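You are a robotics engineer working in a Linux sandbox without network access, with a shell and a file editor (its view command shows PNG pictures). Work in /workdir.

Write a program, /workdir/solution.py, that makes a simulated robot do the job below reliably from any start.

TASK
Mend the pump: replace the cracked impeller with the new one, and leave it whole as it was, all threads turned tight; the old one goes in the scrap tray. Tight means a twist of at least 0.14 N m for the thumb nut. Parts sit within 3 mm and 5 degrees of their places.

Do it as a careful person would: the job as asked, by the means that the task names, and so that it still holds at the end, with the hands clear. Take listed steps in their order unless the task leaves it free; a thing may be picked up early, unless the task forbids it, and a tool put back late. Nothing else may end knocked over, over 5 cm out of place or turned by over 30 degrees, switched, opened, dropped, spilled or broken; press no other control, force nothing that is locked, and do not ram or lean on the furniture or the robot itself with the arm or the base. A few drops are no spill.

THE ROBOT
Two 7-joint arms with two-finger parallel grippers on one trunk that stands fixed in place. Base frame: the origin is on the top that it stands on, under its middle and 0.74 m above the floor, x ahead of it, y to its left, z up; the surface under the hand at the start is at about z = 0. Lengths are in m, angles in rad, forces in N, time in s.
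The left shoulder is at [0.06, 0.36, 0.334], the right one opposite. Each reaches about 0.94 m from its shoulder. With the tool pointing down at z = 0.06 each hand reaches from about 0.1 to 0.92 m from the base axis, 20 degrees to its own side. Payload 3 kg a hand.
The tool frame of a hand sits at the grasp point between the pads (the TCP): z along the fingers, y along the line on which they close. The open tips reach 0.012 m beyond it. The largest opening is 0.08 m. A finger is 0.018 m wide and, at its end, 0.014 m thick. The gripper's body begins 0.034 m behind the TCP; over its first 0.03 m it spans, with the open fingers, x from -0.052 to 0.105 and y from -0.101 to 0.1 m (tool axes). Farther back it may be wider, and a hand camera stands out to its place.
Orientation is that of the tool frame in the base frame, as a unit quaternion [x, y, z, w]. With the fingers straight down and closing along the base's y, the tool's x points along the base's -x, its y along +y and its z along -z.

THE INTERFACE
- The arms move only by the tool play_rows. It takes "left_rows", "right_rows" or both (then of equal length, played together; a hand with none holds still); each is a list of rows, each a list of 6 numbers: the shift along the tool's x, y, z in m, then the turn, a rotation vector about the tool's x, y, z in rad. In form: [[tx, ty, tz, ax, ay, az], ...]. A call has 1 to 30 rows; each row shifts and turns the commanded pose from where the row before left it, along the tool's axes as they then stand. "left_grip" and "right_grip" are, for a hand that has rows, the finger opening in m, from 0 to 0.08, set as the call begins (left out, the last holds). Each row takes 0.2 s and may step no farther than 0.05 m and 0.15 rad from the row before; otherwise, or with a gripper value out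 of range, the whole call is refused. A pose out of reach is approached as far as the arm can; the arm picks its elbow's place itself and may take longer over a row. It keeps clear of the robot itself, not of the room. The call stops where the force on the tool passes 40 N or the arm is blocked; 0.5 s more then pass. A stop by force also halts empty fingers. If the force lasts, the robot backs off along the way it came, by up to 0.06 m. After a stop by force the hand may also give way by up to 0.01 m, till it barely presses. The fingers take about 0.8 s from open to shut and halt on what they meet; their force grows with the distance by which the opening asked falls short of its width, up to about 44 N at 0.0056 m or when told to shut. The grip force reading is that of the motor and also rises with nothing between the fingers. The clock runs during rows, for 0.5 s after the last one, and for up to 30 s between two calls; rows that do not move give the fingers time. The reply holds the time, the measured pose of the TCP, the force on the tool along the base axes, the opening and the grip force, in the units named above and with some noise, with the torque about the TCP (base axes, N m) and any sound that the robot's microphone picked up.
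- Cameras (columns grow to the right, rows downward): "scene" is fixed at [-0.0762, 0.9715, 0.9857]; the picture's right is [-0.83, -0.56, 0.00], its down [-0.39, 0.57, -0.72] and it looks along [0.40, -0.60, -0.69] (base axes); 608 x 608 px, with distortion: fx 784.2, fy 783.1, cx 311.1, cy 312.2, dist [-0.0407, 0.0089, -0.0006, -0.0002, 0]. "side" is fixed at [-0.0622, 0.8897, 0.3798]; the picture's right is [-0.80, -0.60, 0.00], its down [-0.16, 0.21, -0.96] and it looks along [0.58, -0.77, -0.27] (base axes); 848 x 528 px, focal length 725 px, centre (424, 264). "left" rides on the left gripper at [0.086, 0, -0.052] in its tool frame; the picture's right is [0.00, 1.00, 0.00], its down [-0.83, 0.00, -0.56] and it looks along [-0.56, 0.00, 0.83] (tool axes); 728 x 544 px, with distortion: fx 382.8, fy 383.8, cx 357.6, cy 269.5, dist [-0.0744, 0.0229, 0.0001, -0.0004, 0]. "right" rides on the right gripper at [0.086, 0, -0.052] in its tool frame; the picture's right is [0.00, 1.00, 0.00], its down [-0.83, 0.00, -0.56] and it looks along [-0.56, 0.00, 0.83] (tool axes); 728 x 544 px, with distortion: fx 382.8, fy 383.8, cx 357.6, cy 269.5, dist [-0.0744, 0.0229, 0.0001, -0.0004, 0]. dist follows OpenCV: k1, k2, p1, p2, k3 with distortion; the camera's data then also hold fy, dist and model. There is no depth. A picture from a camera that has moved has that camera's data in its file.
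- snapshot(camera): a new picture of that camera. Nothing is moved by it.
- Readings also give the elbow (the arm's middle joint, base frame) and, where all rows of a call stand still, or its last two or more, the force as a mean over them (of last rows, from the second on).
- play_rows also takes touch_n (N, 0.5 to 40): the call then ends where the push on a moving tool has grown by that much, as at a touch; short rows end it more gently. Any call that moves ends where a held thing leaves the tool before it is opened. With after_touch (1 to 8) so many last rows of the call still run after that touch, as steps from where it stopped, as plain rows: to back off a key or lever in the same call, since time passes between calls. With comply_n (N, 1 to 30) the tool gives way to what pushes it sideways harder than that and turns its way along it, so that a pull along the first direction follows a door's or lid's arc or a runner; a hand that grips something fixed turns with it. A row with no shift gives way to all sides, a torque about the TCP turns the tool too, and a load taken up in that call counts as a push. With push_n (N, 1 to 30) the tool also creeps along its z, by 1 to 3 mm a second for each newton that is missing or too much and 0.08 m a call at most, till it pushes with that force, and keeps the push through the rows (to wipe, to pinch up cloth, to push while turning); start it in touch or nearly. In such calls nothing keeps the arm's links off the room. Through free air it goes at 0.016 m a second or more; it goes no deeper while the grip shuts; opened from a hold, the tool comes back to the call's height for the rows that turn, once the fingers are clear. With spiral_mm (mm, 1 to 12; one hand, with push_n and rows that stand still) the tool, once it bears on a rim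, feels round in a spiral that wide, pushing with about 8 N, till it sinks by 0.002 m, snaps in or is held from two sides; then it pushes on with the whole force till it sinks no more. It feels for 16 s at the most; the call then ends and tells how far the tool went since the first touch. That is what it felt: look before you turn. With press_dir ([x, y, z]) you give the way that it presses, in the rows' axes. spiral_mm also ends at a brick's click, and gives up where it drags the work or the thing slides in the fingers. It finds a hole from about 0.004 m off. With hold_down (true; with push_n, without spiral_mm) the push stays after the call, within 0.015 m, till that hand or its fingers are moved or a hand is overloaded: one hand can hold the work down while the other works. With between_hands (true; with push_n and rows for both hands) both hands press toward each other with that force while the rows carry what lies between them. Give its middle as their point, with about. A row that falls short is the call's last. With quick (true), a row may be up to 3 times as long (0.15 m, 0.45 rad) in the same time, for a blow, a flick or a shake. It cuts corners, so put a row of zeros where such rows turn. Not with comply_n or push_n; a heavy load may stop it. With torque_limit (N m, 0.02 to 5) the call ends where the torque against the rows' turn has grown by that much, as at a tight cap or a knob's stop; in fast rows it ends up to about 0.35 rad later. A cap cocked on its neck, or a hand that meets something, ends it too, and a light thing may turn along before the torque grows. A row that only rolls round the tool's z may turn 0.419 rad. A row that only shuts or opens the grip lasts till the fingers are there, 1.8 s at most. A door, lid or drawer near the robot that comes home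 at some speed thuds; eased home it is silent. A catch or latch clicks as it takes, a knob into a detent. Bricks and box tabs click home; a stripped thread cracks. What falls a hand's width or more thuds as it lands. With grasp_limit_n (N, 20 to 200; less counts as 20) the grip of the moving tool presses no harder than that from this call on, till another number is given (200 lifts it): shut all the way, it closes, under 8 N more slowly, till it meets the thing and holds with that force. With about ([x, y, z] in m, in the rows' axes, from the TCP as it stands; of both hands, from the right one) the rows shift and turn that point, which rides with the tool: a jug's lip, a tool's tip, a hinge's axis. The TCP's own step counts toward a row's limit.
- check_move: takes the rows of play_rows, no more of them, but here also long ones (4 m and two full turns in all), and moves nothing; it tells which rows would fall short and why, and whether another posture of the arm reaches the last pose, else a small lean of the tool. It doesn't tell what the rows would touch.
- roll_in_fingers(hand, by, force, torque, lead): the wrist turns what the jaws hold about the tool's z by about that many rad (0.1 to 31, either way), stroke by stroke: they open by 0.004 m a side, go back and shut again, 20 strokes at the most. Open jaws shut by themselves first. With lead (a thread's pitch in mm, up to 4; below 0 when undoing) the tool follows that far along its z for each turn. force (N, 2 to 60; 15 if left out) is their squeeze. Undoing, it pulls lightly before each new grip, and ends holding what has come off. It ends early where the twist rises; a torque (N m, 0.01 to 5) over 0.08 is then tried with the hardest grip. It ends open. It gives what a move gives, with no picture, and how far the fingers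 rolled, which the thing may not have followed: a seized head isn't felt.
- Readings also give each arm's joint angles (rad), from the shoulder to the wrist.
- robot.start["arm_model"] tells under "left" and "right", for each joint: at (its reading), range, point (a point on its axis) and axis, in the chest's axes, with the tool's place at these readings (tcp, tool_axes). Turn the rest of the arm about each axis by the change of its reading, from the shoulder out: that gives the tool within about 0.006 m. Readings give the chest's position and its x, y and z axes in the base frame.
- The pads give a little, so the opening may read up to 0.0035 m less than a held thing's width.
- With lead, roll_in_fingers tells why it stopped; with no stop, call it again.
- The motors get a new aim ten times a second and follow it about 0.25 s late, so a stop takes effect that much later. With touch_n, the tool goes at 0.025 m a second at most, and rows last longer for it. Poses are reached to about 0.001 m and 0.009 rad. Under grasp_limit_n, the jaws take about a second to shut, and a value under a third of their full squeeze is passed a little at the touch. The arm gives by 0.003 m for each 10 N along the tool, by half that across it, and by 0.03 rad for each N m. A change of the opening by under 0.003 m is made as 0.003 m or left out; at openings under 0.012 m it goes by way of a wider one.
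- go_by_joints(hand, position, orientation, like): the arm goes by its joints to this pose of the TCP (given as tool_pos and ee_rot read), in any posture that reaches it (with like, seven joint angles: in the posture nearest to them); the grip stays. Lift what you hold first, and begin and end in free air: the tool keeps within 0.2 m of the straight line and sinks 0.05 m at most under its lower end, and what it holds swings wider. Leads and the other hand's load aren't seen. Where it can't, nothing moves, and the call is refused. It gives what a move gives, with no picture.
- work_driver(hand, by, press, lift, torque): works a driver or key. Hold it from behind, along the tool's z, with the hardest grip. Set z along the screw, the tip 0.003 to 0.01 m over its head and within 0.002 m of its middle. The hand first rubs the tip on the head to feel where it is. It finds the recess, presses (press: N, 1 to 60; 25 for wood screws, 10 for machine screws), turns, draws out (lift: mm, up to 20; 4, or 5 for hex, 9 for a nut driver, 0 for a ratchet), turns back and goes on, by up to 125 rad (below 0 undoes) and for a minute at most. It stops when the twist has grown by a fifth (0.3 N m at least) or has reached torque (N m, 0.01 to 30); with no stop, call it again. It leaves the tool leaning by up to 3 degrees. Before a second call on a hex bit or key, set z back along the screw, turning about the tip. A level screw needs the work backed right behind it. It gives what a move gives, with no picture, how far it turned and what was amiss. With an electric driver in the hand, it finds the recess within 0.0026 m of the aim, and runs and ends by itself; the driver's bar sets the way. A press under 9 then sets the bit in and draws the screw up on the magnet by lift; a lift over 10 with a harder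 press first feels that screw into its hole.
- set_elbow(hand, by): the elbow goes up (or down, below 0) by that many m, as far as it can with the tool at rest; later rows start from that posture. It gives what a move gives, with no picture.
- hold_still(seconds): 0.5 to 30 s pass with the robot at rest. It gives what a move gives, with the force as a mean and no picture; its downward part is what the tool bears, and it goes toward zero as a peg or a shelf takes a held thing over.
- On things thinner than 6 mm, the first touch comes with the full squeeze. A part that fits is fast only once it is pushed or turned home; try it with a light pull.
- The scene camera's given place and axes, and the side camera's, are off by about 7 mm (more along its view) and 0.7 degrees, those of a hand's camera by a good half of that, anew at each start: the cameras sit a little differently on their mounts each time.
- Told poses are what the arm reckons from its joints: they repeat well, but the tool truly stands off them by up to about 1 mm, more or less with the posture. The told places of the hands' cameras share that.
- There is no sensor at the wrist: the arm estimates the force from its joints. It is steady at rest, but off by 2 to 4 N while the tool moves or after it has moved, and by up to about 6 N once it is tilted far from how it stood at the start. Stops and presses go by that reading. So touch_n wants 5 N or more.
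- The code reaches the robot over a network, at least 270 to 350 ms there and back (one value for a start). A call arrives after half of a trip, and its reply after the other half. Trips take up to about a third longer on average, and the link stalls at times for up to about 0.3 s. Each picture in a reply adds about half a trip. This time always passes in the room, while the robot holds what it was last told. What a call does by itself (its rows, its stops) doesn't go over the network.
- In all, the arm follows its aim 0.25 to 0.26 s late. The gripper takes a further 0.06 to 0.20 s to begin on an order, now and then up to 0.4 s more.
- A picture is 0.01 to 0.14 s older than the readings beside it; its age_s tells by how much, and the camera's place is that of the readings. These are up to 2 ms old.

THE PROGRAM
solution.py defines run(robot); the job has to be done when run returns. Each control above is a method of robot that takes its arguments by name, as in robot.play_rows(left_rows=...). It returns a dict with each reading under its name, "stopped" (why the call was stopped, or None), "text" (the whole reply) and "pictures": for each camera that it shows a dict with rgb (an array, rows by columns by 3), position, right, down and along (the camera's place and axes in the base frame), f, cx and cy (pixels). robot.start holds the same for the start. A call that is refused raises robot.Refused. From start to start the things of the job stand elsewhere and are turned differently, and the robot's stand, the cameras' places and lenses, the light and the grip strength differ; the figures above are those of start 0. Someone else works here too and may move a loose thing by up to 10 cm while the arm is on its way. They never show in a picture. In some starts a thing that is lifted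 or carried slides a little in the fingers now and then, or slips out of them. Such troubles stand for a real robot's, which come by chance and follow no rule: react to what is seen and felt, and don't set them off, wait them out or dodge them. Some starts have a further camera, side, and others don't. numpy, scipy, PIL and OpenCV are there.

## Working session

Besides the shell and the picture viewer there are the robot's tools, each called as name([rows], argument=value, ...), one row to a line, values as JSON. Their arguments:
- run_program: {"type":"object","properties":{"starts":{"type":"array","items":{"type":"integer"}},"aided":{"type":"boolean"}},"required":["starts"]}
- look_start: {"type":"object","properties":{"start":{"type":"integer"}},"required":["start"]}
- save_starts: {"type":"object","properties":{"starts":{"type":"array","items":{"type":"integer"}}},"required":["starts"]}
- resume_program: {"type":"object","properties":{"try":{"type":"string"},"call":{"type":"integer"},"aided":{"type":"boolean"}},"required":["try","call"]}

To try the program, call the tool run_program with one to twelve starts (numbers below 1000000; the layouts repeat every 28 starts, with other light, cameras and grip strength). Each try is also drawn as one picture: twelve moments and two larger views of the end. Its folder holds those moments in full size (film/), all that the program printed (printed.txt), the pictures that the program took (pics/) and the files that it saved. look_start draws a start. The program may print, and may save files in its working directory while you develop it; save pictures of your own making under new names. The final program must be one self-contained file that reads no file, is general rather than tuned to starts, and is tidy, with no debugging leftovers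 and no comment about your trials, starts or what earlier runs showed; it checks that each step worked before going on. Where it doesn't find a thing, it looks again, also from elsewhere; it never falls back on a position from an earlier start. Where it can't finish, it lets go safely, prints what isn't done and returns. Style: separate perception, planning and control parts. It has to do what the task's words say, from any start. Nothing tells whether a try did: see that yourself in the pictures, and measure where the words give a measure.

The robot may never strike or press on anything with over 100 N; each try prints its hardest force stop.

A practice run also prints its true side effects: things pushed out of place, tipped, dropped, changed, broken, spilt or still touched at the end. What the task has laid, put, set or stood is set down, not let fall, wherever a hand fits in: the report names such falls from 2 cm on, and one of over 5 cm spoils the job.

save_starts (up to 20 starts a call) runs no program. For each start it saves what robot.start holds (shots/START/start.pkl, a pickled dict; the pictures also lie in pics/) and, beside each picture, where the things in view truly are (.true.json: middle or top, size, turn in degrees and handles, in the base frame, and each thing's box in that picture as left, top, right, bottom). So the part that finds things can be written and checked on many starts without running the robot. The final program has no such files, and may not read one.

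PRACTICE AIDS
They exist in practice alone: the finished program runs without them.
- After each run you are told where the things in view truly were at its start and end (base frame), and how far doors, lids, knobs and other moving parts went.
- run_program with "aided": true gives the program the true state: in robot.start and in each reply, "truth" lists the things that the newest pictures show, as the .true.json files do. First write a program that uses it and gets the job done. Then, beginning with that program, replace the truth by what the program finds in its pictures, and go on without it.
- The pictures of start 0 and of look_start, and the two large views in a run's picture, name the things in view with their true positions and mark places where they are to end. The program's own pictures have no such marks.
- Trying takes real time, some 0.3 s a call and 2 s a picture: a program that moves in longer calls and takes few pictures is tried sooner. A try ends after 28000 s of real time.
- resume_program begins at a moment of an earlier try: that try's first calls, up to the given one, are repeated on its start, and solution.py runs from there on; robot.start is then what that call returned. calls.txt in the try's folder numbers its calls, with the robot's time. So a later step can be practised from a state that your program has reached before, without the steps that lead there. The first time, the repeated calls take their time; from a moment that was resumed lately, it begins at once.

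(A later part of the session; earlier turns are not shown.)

View /workdir/pics/a.png

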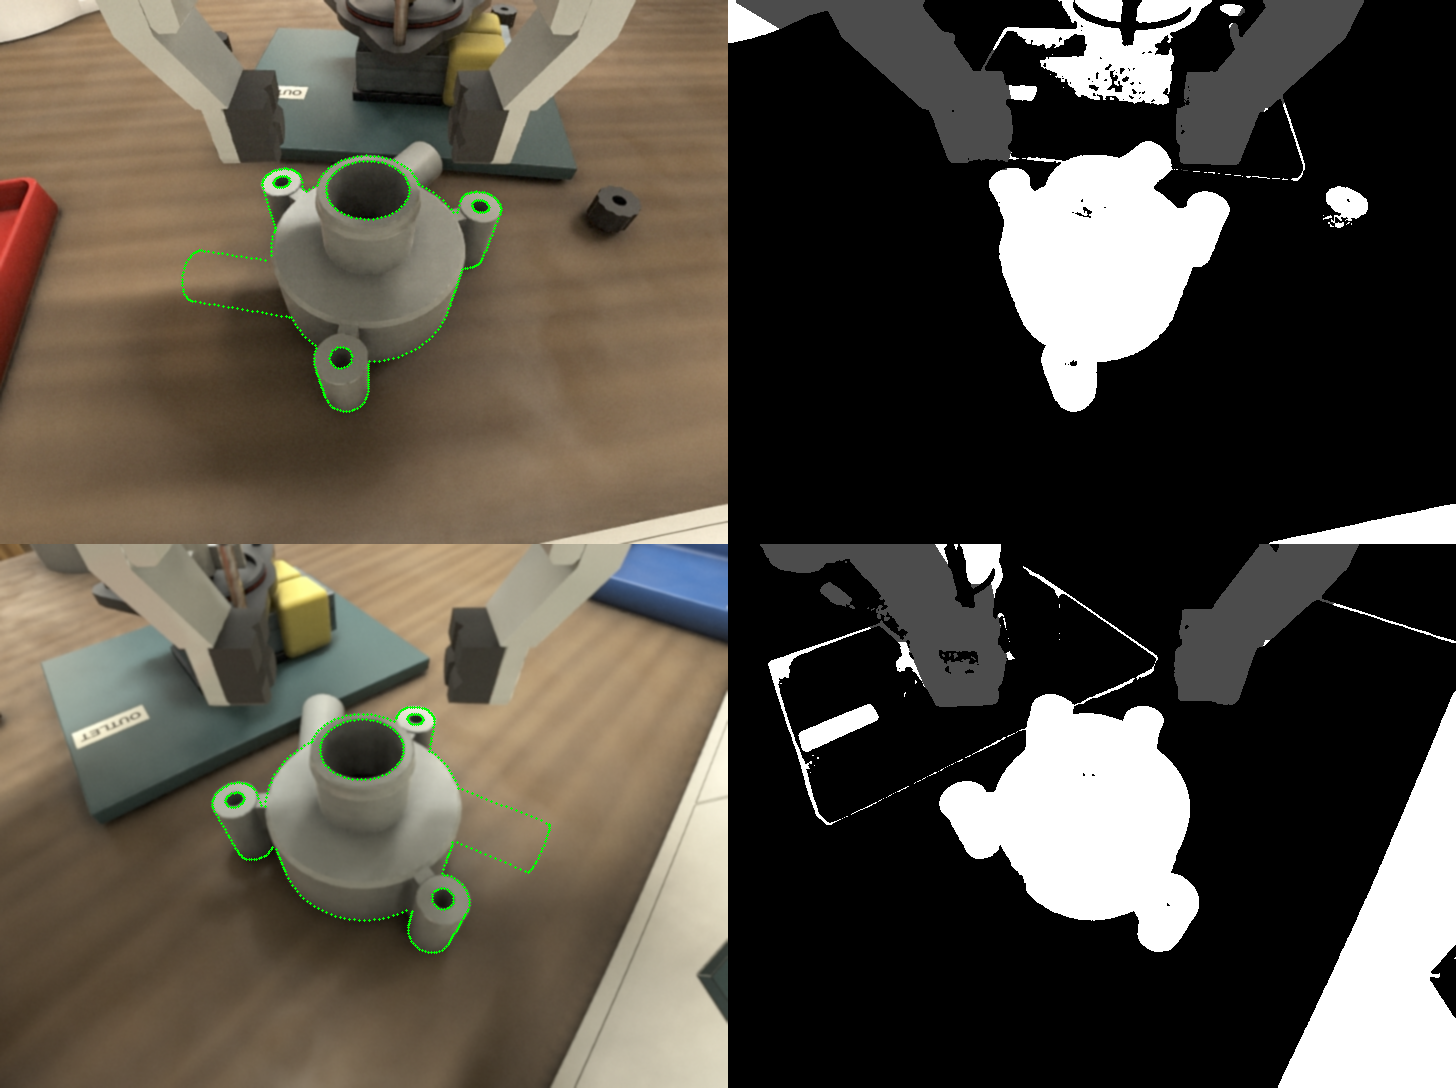

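```bash
cd /workdir; tail -n +12 runs/020_start17/note.txt | cut -c1-120 | head -30; python dev/lg.py 020_start17 228 262 | cut -c1-160; echo; tail -n +25 runs/020_start2/note.txt | cut -c1-120 | head -14;  python dev/lg.py 020_start2 250 258 | cut -c1-160
```

```text
== take off thumb nut 1 call 22 t 42.9
   25 refine_pump  [ 0.1749 -0.1413 -0.    ] yaw -78.6 tilt 0.0
   80 shows_ground wood True
   84 find_part thumb nut [ 0.2534 -0.0229  0.    ] yaw -0.0 tilt 0.0
== take off thumb nut 2 call 84 t 204.7
   88 refine_pump  [ 0.178  -0.1402 -0.    ] yaw -77.5 tilt 0.0
   143 shows_ground wood True
   147 find_part thumb nut [ 0.2025  0.0073 -0.    ] yaw -0.0 tilt 0.0
== take off thumb nut 3 call 147 t 350.0
   151 refine_pump  [ 0.1777 -0.1406 -0.    ] yaw -77.5 tilt 0.0
   206 shows_ground wood True
   210 find_part thumb nut [0.2528 0.027  0.    ] yaw 0.0 tilt 0.0
== take off the housing call 210 t 500.7
   214 refine_pump  [ 0.1774 -0.1407 -0.    ] yaw -77.6 tilt 0.0
   223 shows_ground wood True
   227 find_part housing None
== put the cracked impeller in the scrap tray call 227 t 536.4
   231 refine_pump  [ 0.1773 -0.1406 -0.    ] yaw -77.7 tilt 0.0
SETBACK call 238 a move was refused: it found no way there; nothing moved
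== let go call 252 t 576.0
SETBACK call 254 a move was refused: it found no way there; nothing moved
== draw the hands clear call 258 t 581.3
228 l grip [ 0.3126 -0.1119  0.082 ] e[-0.1  0.2  0.3] y-3.04 l-0.00 F[ 1.9  1.  -0.8] Mz-0.05 op0.0263
229 l travel [ 0.3124 -0.1117  0.1124] e[-0.3  0.4  0.7] y-3.04 l-0.00 F[ 1.2  0.4 -0.8] Mz-0.12 op0.0263
230 l J [ 0.1777 -0.1419  0.1398] e[ 0.   0.1 -0.2] y-1.34 l0.15 F[ 2.   0.6 -0.9] Mz-0.13 op0.0263
231 look lift_off>hover
232 l lift_off [ 0.1778 -0.142   0.1399] e[ 0.2 -0.1 -0.1] y-1.34 l0.15 F[ 2.1  0.5 -0.9] Mz-0.12 op0.0263
233 l lower [ 0.1776 -0.1423  0.0834] e[ 0.  -0.4  0.6] y-1.34 l0.15 F[ 1.  -0.1  0.9] Mz-0.09 op0.0263
234 l grip [ 0.1776 -0.1421  0.083 ] e[ 0.  -0.2  0.2] y-1.34 l0.15 F[0.1 0.9 0.2] Mz-0.14 op0.0127
235 l rise [ 0.1775 -0.1425  0.0969] e[-0.1 -0.6  0.1] y-1.34 l0.15 F[ 1.   0.3 -0.8] Mz-0.06 op0.0127 heard: pop
236 l rise [ 0.1779 -0.1425  0.1308] e[ 0.3 -0.6  0. ] y-1.34 l0.15 F[-0.4  0.1 -0.3] Mz0.05 op0.0127
237 l travel [ 0.178  -0.1423  0.1451] e[ 0.4 -0.4  0.1] y-3.14 l0.15 F[1.8 0.5 0. ] Mz0.07 op0.0127
239 l recover [ 0.1778 -0.1422  0.1604] e[ 0.2 -0.3  0.4] y-2.51 l0.15 F[-0.3  0.6 -2.3] Mz-0.13 op0.0127
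241 l recover [ 0.1778 -0.1423  0.1602] e[ 0.2 -0.4  0.2] y-2.51 l0.15 F[-0.2  0.6 -2.3] Mz-0.14 op0.0127
243 l recover [ 0.1778 -0.1423  0.1602] e[ 0.2 -0.4  0.2] y-2.51 l0.15 F[-0.3  0.6 -2.3] Mz-0.13 op0.0127
245 l recover [ 0.1778 -0.1423  0.1602] e[ 0.2 -0.4  0.2] y-2.51 l0.15 F[-0.3  0.6 -2.3] Mz-0.14 op0.0127
247 l recover [ 0.1778 -0.1423  0.1602] e[ 0.2 -0.4  0.2] y-2.51 l0.15 F[-0.3  0.6 -2.3] Mz-0.15 op0.0127
249 l recover [ 0.1778 -0.1423  0.1602] e[ 0.2 -0.4  0.2] y-2.51 l0.15 F[-0.3  0.6 -2.2] Mz-0.14 op0.0127
251 l recover [ 0.1778 -0.1423  0.1602] e[ 0.2 -0.4  0.2] y-2.51 l0.15 F[-0.3  0.6 -2.2] Mz-0.14 op0.0127
253 l recover [ 0.1778 -0.1423  0.1602] e[ 0.2 -0.4  0.2] y-2.51 l0.15 F[-0.2  0.6 -2.2] Mz-0.12 op0.0127
255 l recover [ 0.1778 -0.1423  0.1602] e[ 0.2 -0.4  0.2] y-2.51 l0.15 F[-0.2  0.6 -2.2] Mz-0.13 op0.0127
257 l recover [ 0.1778 -0.1423  0.1602] e[ 0.2 -0.4  0.2] y-2.51 l0.15 F[-0.3  0.6 -2.3] Mz-0.12 op0.0127
259 l J [0.2995 0.6198 0.4   ] e[-0.5  0.   0. ] y0.83 l0.00 F[ 1.3 -0.8 -0.3] Mz-0.01 op0.0123

   214 refine_pump  [0.2311 0.0735 0.    ] yaw -114.7 tilt 0.0
   223 shows_ground wood True
   227 find_part housing [0.1123 0.1683 0.    ] yaw 28.5 tilt 0.0
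== put the cracked impeller in the scrap tray call 227 t 568.8
   231 refine_pump  [0.2307 0.0734 0.    ] yaw -114.7 tilt 0.0
   240 shows_ground red True
   244 find_part cracked impeller [ 0.3014 -0.143   0.004 ] yaw 16.8 tilt 0.0
== fit the new impeller call 244 t 604.5
   247 search_tray blue [0.277 0.367 0.   ] yaw 59.0 tilt 0.0
   247 find_part new impeller [0.2858 0.4021 0.004 ] yaw 58.4 tilt 0.0
SETBACK call 249 there is no free way for the hand
   251 search_tray blue [0.2765 0.3665 0.    ] yaw 59.0 tilt 0.0
   251 find_part new impeller [0.286  0.4023 0.004 ] yaw 58.5 tilt 0.0
SETBACK call 253 there is no free way for the hand
250 l J [0.3398 0.4116 0.1523] e[ 0.1 -0.5  0. ] y0.18 l0.45 F[-2.3 -1.6  0.4] Mz-0.12 op0.0799
251 look locate>views_around
252 l J [0.2999 0.6199 0.4006] e[-0.2  0.   0.6] y0.83 l0.00 F[-0.3 -0.6 -1.9] Mz-0.08 op0.0799
253 r grip [ 0.4499 -0.3501  0.42  ] e[-0.2 -0.   0. ] y0.03 l0.00 F[-0.4  0.1  0.3] Mz0.03 op0.0256
254 l J [0.3399 0.4126 0.1517] e[ 0.1  0.1 -0.6] y0.19 l0.45 F[-2.7 -1.6 -0.3] Mz0.02 op0.0799
255 look locate>views_around
256 l J [0.2995 0.62   0.4004] e[-0.6  0.1  0.4] y0.83 l0.00 F[-1.6 -1.1 -0.9] Mz-0.13 op0.0799
257 r grip [ 0.4499 -0.3501  0.42  ] e[-0.2 -0.   0. ] y0.03 l0.00 F[0.  0.1 0.5] Mz0.08 op0.0256
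258 l J [0.3398 0.4118 0.1521] e[ 0.3 -0.5 -0.2] y0.19 l0.45 F[-3.5 -1.2 -0.5] Mz0.03 op0.0799
```

```bash
cd /workdir; ls; ls dev src; wc -l src/*
```

```text
__pycache__
dev
old
pics
runs
shots
solution.py
src
start0
tab.py
dev:
base.py
build.sh
cal0R.pkl
core0.py
harness.py
k1.py
kin.py
layouts.py
lg.py
m1.py
m2.py
m3.py
m4.py
mk.sh
mont.py
p1.py
p2.py
p3.py
p4.py
p5.py
q1.py
sh2.py
show.py
t1.py
t2.py
t3.py
util.py
vis.py
x1.py
x2.py
x3.py
x4.py
x5.py
x6.py
x7.py
x8.py

src:
10_head.py
20_camera.py
30_pump.py
40_plan.py
50_arm.py
60_job.py
  125 src/10_head.py
  239 src/20_camera.py
  174 src/30_pump.py
  284 src/40_plan.py
  164 src/50_arm.py
  375 src/60_job.py
 1361 total
```

```bash
cd /workdir; cat src/10_head.py src/20_camera.py
```

```text
"""Mend the drain pump: open it, swap the cracked impeller for the new one, and close it tight."""
from collections import namedtuple
from functools import partial
from itertools import islice

import cv2
import numpy as np
from scipy.spatial.transform import Rotation

# ======================================================================================================================
# Geometry
# ======================================================================================================================

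UP = np.array([0.0, 0.0, 1.0])


def wrap(angle, period=2 * np.pi):
    return (angle + period / 2) % period - period / 2


def level(angle):
    """The level unit vector (or vectors) of that bearing."""
    return np.stack([np.cos(angle), np.sin(angle), np.zeros_like(angle, dtype=float)], -1)


def rotation(vector):
    return cv2.Rodrigues(np.asarray(vector, float))[0]


def rotation_vector(matrix):
    return cv2.Rodrigues(matrix)[0].ravel()


def apart(a, b):
    """The distance seen from above."""
    return np.linalg.norm(np.asarray(a)[..., :2] - np.asarray(b)[..., :2], axis=-1)


def at_height(point, z):
    return np.array([point[0], point[1], z])


class Frame(namedtuple("Frame", "p axes")):
    """A place with an orientation. A thing's frame lies in the middle of its foot, with z up along its axis."""

    @property
    def yaw(self):
        return np.arctan2(self.axes[1, 0] - self.axes[0, 1], self.axes[0, 0] + self.axes[1, 1])

    @property
    def tilt(self):
        return np.arccos(np.clip(self.axes[2, 2], -1, 1))

    def point(self, local):
        return self.p + np.asarray(local, float) @ self.axes.T

    def local(self, point):
        return (point - self.p) @ self.axes

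    def carry(self, inner):
        """The frame that stands at inner as seen from this one."""
        return Frame(self.point(inner.p), self.axes @ inner.axes)

    def relative(self, other):
        """The other frame as seen from this one."""
        return Frame(self.local(other.p), self.axes.T @ other.axes)

    def nudged(self, values, basis):
        """Shifted along the axes of basis and turned about them."""
        return basis.carry(Frame(values[:3], rotation(values[3:6]))).carry(basis.relative(self))


def upright(p, yaw=0.0):
    return Frame(np.array(p, float), rotation(UP * yaw))


def cylinder(radius, low, high, centre=np.zeros(3), count=24):
    """The corners of an upright cylinder."""
    rim = centre + radius * level(np.linspace(0, 2 * np.pi, count, endpoint=False))
    return np.vstack([rim + UP * low, rim + UP * high])


def lattice(xs, ys, zs):
    return np.stack(np.meshgrid(xs, ys, zs), -1).reshape(-1, 3).astype(float)


# ======================================================================================================================
# The things of the job (m, rad)
# ======================================================================================================================

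PLATE_SIZE, PLATE_TOP = np.array([0.1904, 0.1403]), 0.0087
TRAY_SIZE, TRAY_FLOOR, TRAY_RIM = np.array([0.15, 0.12]), 0.004, 0.020
LEAFLET_WIDTH, LEAFLET_DEPTH, LEAFLET_HEIGHT, LEAFLET_SLOPE = 0.42, 0.193, 0.265, 1.0

STUD_ANGLES = np.radians([90, 210, 330])            # from the outlet's direction
STUDS = 0.046 * level(STUD_ANGLES)
STUD_TOP, THREAD_TOP, NUT_SEAT, PITCH = 0.093, 0.090, 0.084, 0.001
SHAFT_TOP, IMPELLER_SEAT, HOUSING_SEAT = 0.068, 0.057, 0.054

# pieces: convex bodies. marks: level circles that show on it, as (middle, radius, sign of the step in brightness going
# outward). turns: how many ways round it looks the same (0 for any). grip: the TCP's height over its foot when it is
# held. width: what the fingers read then. opening: how far they open for it.
Part = namedtuple("Part", "name colour pieces marks turns radius height grip width opening")

NUT = Part("thumb nut", "dark", [cylinder(0.0096, 0.003, 0.014)], [(UP * 0.014, 0.0032, 1)],
           turns=0, radius=0.010, height=0.014, grip=0.015, width=0.0183, opening=0.028)
NEW_IMPELLER = Part("new impeller", "white",
                    [cylinder(0.0072, 0, 0.0201), lattice([-0.022, 0.022], [-0.00125, 0.00125], [0, 0.012]),
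                     lattice([-0.00125, 0.00125], [-0.022, 0.022], [0, 0.012])], [(UP * 0.0201, 0.0072, 0)],
                    turns=4, radius=0.022, height=0.021, grip=0.0252, width=0.0127, opening=0.026)
OLD_IMPELLER = NEW_IMPELLER._replace(name="cracked impeller", colour="tan")
HOUSING = Part("housing", "grey",
               [cylinder(0.035, 0, 0.0295, count=40), cylinder(0.0162, 0.030, 0.0535),
                cylinder(0.0098, 0.025, 0.0637)[:, ::-1] + [0, 0.0184, 0.0162],
                *(cylinder(0.008, 0, 0.030, stud) for stud in STUDS)],
               [(UP * 0.054, 0.0128, 1), *((stud + UP * 0.030, 0.0033, 1) for stud in STUDS)],
               turns=1, radius=0.068, height=0.054, grip=0.047, width=0.0314, opening=0.046)


def fingers(opening):
    """The two fingers as convex bodies in the tool frame."""
    tip = lattice([-0.009, 0.009], [0.0, 0.015], [-0.010, 0.011])
    stem = np.vstack([lattice([-0.010, 0.010], [0.007, 0.017], [-0.008]),
                      lattice([-0.014, 0.014], [0.020, 0.044], [-0.036])])
    return [(piece + [0, opening / 2, 0]) * [1, side, 1] for piece in (tip, stem) for side in (1, -1)]


# ======================================================================================================================
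# Perception
# ======================================================================================================================

class View:
    """One picture of a hand camera, with the geometry that ties it to the base frame."""

    def __init__(self, picture, tool, opening, mount=np.zeros(6), gains=np.ones(3)):
        u, _, vt = np.linalg.svd(np.array([picture["right"], picture["down"], picture["along"]], float).T)
        self.told = Frame(np.array(picture["position"], float), u @ vt)
        self.camera = self.told.nudged(mount, self.told)
        self.tool = tool
        self.focal = np.array([picture["f"], picture.get("fy", picture["f"])], float)
        self.centre = np.array([picture["cx"], picture["cy"]], float)
        self.distortion = np.array(picture.get("dist", np.zeros(5)), float)
        self.rgb = cv2.GaussianBlur(np.asarray(picture["rgb"], np.float32), (0, 0), 0.7)
        self.cues = colour_cues(self.rgb * gains.astype(np.float32))
        self.cues["seen"] = np.ones(self.rgb.shape[:2], np.float32)
        self.hide(fingers(opening), tool)

    def hide(self, pieces, frame):
        """Leave out of account what these bodies cover."""
        self.cues["seen"] *= 1 - cv2.dilate(self.draw(pieces, frame), np.ones((5, 5), np.uint8))

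    def project(self, points):
        local = self.camera.local(points)
        depth = np.maximum(local[..., 2], 1e-3)
        x, y = np.clip(local[..., 0] / depth, -3, 3), np.clip(local[..., 1] / depth, -3, 3)
        k1, k2, p1, p2, k3 = self.distortion
        r2 = x * x + y * y
        near = np.minimum(r2, 2.0)
        gain = 1 + near * (k1 + near * (k2 + near * k3))
        return np.stack([x * gain + 2 * p1 * x * y + p2 * (r2 + 2 * x * x),
                         y * gain + 2 * p2 * x * y + p1 * (r2 + 2 * y * y)], -1) * self.focal + self.centre

    def draw(self, pieces, frame):
        """The mask of the pixels that these bodies would cover."""
        mask = np.zeros(self.rgb.shape[:2], np.uint8)
        for piece in pieces:
            cv2.fillConvexPoly(mask, cv2.convexHull(np.int32(self.project(frame.point(piece)) * 16)), 1, shift=4)
        return mask

    def sample(self, cue, pixels):
        """The cue's values at a two-dimensional array of pixels; zero outside the picture."""
        return sample(self.cues[cue], pixels)

    def at(self, cue, points):
        return self.sample(cue, self.project(points)[None])[0]


def sample(image, pixels):
    pixels = pixels.astype(np.float32)
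    return cv2.remap(image, pixels[..., 0], pixels[..., 1], cv2.INTER_LINEAR)


def colour_gains(picture):
    """Channel gains that give the table, which fills most of an overview, its usual hue."""
    rgb = cv2.GaussianBlur(np.asarray(picture["rgb"], np.float32), (0, 0), 1.0)[::4, ::4].reshape(-1, 3) + 6
    hues = np.log(rgb[:, [0, 2]] / rgb[:, [1]])
    usual = table = np.array([0.23, -0.27])
    for width in (0.18, 0.14, 0.1, 0.1, 0.07, 0.07):
        table = np.median(hues[np.linalg.norm(hues - table, axis=1) < width], 0)
    return np.exp(np.insert(usual - table, 1, 0.0))


def colour_cues(rgb):
    """Masks of the colours that matter, and the pictures in which edges are traced."""
    r, g, b = np.moveaxis(cv2.GaussianBlur(rgb, (0, 0), 0.8) + 6, 2, 0)
    red, blue = np.log(r / g), np.log(b / g)
    light = np.log(rgb.mean(2) + 12)
    wood = (red > 0.09) & (red < 0.42) & (blue < -0.10) & (blue > -0.55) & (red + blue < 0.14)
    grey = (red > -0.045) & (red < 0.13) & (blue > -0.2) & (blue < 0.12)
    usual = np.median(light[wood] if wood.any() else light)
    masks = {
        "wood": wood,
        "grey": grey,
        "dark": (red < 0.15) & (np.abs(blue) < 0.2) & (light < usual - 0.15) & ((red > -0.045) | (light < usual - 0.9)),
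        "pale": (np.abs(red) < 0.16) & (np.abs(blue) < 0.22) & (light > usual - 0.15),
        "white": (np.abs(red) < 0.14) & (np.abs(blue) < 0.2) & (light > usual - 0.6),
        "tan": (red > 0.15) & (red < 0.6) & (blue < -0.36) & (red + blue < 0.1),
        "teal": (red < -0.045) & (blue > -0.13) & (blue < 0.16),
        "blue": (blue > 0.2) & (red < 0.0),
        "red": (red + blue > 0.24) & (red > 0.2),
        "yellow": (blue < -0.5) & (red + blue < -0.35),
    }
    cues = {name: np.float32(mask) for name, mask in masks.items()}
    cues.update(light=light, colour=np.log(rgb + 12),
                greenish=2 * (rgb[..., 1] - rgb[..., 0]) / (rgb[..., 1] + rgb[..., 0] + 24))
    return cues


# A piece of outline in a thing's own frame: points on it, its direction there, a direction that leads outward, the cue
# that steps there, the sign of that step going outward (0 for any change), and the colour that lies beyond, if known.
Edge = namedtuple("Edge", "points along outward cue sign beyond", defaults=[None])
Fit = namedtuple("Fit", "frame support")


def round_edge(centre, radius, sign):
    angles = np.linspace(0, 2 * np.pi, int(np.clip(radius * 5000, 24, 64)), endpoint=False)
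    return Edge(centre + radius * level(angles), level(angles + np.pi / 2), level(angles),
                "light" if sign else "colour", sign)


def normals_of(edge, frame, view):
    """An edge's pixels and its outward normals there."""
    pixels, along, outward = (view.project(frame.point(edge.points + 1e-3 * way))
                              for way in (0.0, edge.along, edge.outward))
    normals = (along - pixels)[:, ::-1] * [1, -1]
    normals *= np.sign((normals * (outward - pixels)).sum(1, keepdims=True))
    return pixels, normals / (np.linalg.norm(normals, axis=1, keepdims=True) + 1e-9)


def silhouette(pieces, frame, view):
    """The outline that these bodies together show to the camera."""
    rows = []
    for piece in pieces:
        hull = piece[cv2.convexHull(np.float32(view.project(frame.point(piece))), returnPoints=False)[:, 0]]
        for a, b in zip(hull, np.roll(hull, -1, 0)):
            length = np.linalg.norm(b - a)
            count = int(np.ceil(length / 0.002))
            for share in (np.arange(count) + 0.5) / count:
                point = a + (b - a) * share
                rows.append([point, (b - a) / length, (point - piece.mean(0)) * 50])
    edge = Edge(*np.swapaxes(rows, 0, 1), "colour", 0)
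    pixels, normals = normals_of(edge, frame, view)
    outer = sample(view.draw(pieces, frame), (pixels + 3 * normals)[None])[0] == 0
    return Edge(edge.points[outer], edge.along[outer], edge.outward[outer], "colour", 0)


def trace(edge, frame, view, reach):
    """Look for the step along each normal. Returns where it lies, the normals, which were found and which in sight."""
    pixels, normals = normals_of(edge, frame, view)
    offsets = np.arange(-reach - 1.0, reach + 1.01, 0.25)
    profile = view.sample(edge.cue, pixels[:, None] + normals[:, None] * offsets[:, None])
    step, offsets = profile[:, 6:] - profile[:, :-6], offsets[3:-3]
    step = step * edge.sign if edge.sign else np.sqrt((step ** 2).mean(2))
    peaks = (step[:, 1:-1] >= step[:, :-2]) & (step[:, 1:-1] > step[:, 2:])
    best = (step[:, 1:-1] * peaks * np.exp(-(offsets[1:-1] / reach) ** 2)).argmax(1) + 1
    rows = np.arange(len(best))
    before, peak, after = step[rows, best - 1], step[rows, best], step[rows, best + 1]
    shift = offsets[best] + 0.125 * (before - after) / np.minimum(before - 2 * peak + after, -1e-6)
    in_sight = view.sample("seen", pixels[:, None] + normals[:, None] * [[-2], [2]]).min(1) > 0.99
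    found = in_sight & peaks[rows, best - 1] & (peak > 0.04)
    pixels = pixels + normals * np.where(found, shift, 0)[:, None]
    found &= view.sample("seen", pixels[None])[0] > 0.99
    if edge.beyond:
        found &= view.sample(edge.beyond, (pixels + 4 * normals)[None])[0] > 0.5
    return pixels, normals, found, in_sight


def fit_values(views, outline, arrange, start, spread, reaches):
    """Fit values so that a thing's outline lies on the edges in the views; spread is how far from zero they may be.
    arrange(values, view) gives the thing's frame. Returns them and the share of the outline that the edges bear out."""
    values, support = np.array(start, float), 0.0
    for reach in reaches:
        traced = []
        for view in views:
            frame = arrange(values, view)
            parts = [(e.points, *trace(e, frame, view, reach)) for e in outline(frame, view) if len(e.points)]
            traced.append([np.concatenate(column) for column in zip(*parts)])

        def misses(trial):
            rows = []
            for each, (points, pixels, normals, found, _) in zip(views, traced):
                placed = arrange(trial, each).point(points)
                rows.append(((each.project(placed) - pixels) * normals).sum(1)[found])
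            return np.concatenate(rows)

        miss = misses(values)
        slopes = np.stack([(misses(values + nudge) - miss) / 1e-5 for nudge in np.eye(len(values)) * 1e-5], 1)
        change = np.zeros(len(values))
        for scale in np.array([1, 0.6, 0.4, 0.3, 0.3]) * reach:
            weighted = slopes.T / (1 + ((miss + slopes @ change) / scale) ** 2) ** 2 / 4
            change = np.linalg.solve(weighted @ slopes + np.diag(spread ** -2.0),
                                     -weighted @ miss - values / spread ** 2)
        values += change
        support = (np.abs(misses(values)) < 1.0).sum() / max(sum(t[4].sum() for t in traced), 30)
    return values, support


def fit_frame(views, outline, frame, spread, reaches, basis=None):
    """Fit a thing's frame; spread is how far off it may be along and about the axes of basis."""
    basis = basis or upright(frame.p)
    values, support = fit_values(views, outline, lambda v, view: frame.nudged(v, basis), np.zeros(6), spread, reaches)
    return Fit(frame.nudged(values, basis), support)


class Grid:
    """A level map of the table, onto which views are laid."""

    def __init__(self, centre, half, cell):
        self.cell = cell
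        xs, ys = (np.arange(c - half, c + half, cell) for c in centre[:2])
        self.points = np.stack([*np.meshgrid(xs, ys, indexing="ij"), np.zeros((len(xs), len(ys)))], -1)

    def lay(self, views, cues, height):
        """Maps of the cues in a level plane; each cell is taken from the nearest view that sees it."""
        maps, nearest = np.zeros((len(cues), *self.points.shape[:2]), np.float32), np.inf
        for view in views:
            pixels = view.project(self.points + UP * height)
            distance = np.where(view.sample("seen", pixels) > 0.99, apart(self.points, view.camera.p), np.inf)
            maps = np.where(distance < nearest, [view.sample(cue, pixels) for cue in cues], maps)
            nearest = np.minimum(nearest, distance)
        return maps

    def score(self, terms, half, yaw=0.0):
        """How well a pattern fits at each cell. A term is a map and a stencil, which is a function of x and y in the
        thing's frame; it scores the map's mean under the stencil."""
        span = np.arange(-int(half / self.cell), int(half / self.cell) + 1) * self.cell
        x, y = np.meshgrid(span, span, indexing="ij")
        x, y = x * np.cos(yaw) + y * np.sin(yaw), y * np.cos(yaw) - x * np.sin(yaw)
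        kernels = [np.float32(stencil(x, y)) for _, stencil in terms]
        return sum(cv2.filter2D(image, -1, kernel / kernel.sum(), borderType=cv2.BORDER_CONSTANT)
                   for (image, _), kernel in zip(terms, kernels))

    def match(self, terms, half, yaws, allowed):
        """The place where a pattern fits best, with its score."""
        scores = np.array([np.where(allowed, self.score(terms, half, yaw), -np.inf) for yaw in yaws])
        turn, *cell = np.unravel_index(scores.argmax(), scores.shape)
        return Fit(upright(self.points[tuple(cell)], yaws[turn]), float(scores.max()))


def band(size, inner, outer):
    """The stencil of a strip along a rectangle's border, from inner to outer (outward counts as positive)."""
    def stencil(x, y):
        outside = np.maximum(np.abs(x) - size[0] / 2, np.abs(y) - size[1] / 2)
        return (outside >= inner) & (outside <= outer)
    return stencil


def ring(inner, outer):
    return lambda x, y: (np.hypot(x, y) >= inner) & (np.hypot(x, y) <= outer)


def strip(near, far, inner, outer):
    """The stencil from near to far along x, and from inner to outer on both sides of it."""
    return lambda x, y: (x >= near) & (x <= far) & (np.abs(y) >= inner) & (np.abs(y) <= outer)
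```

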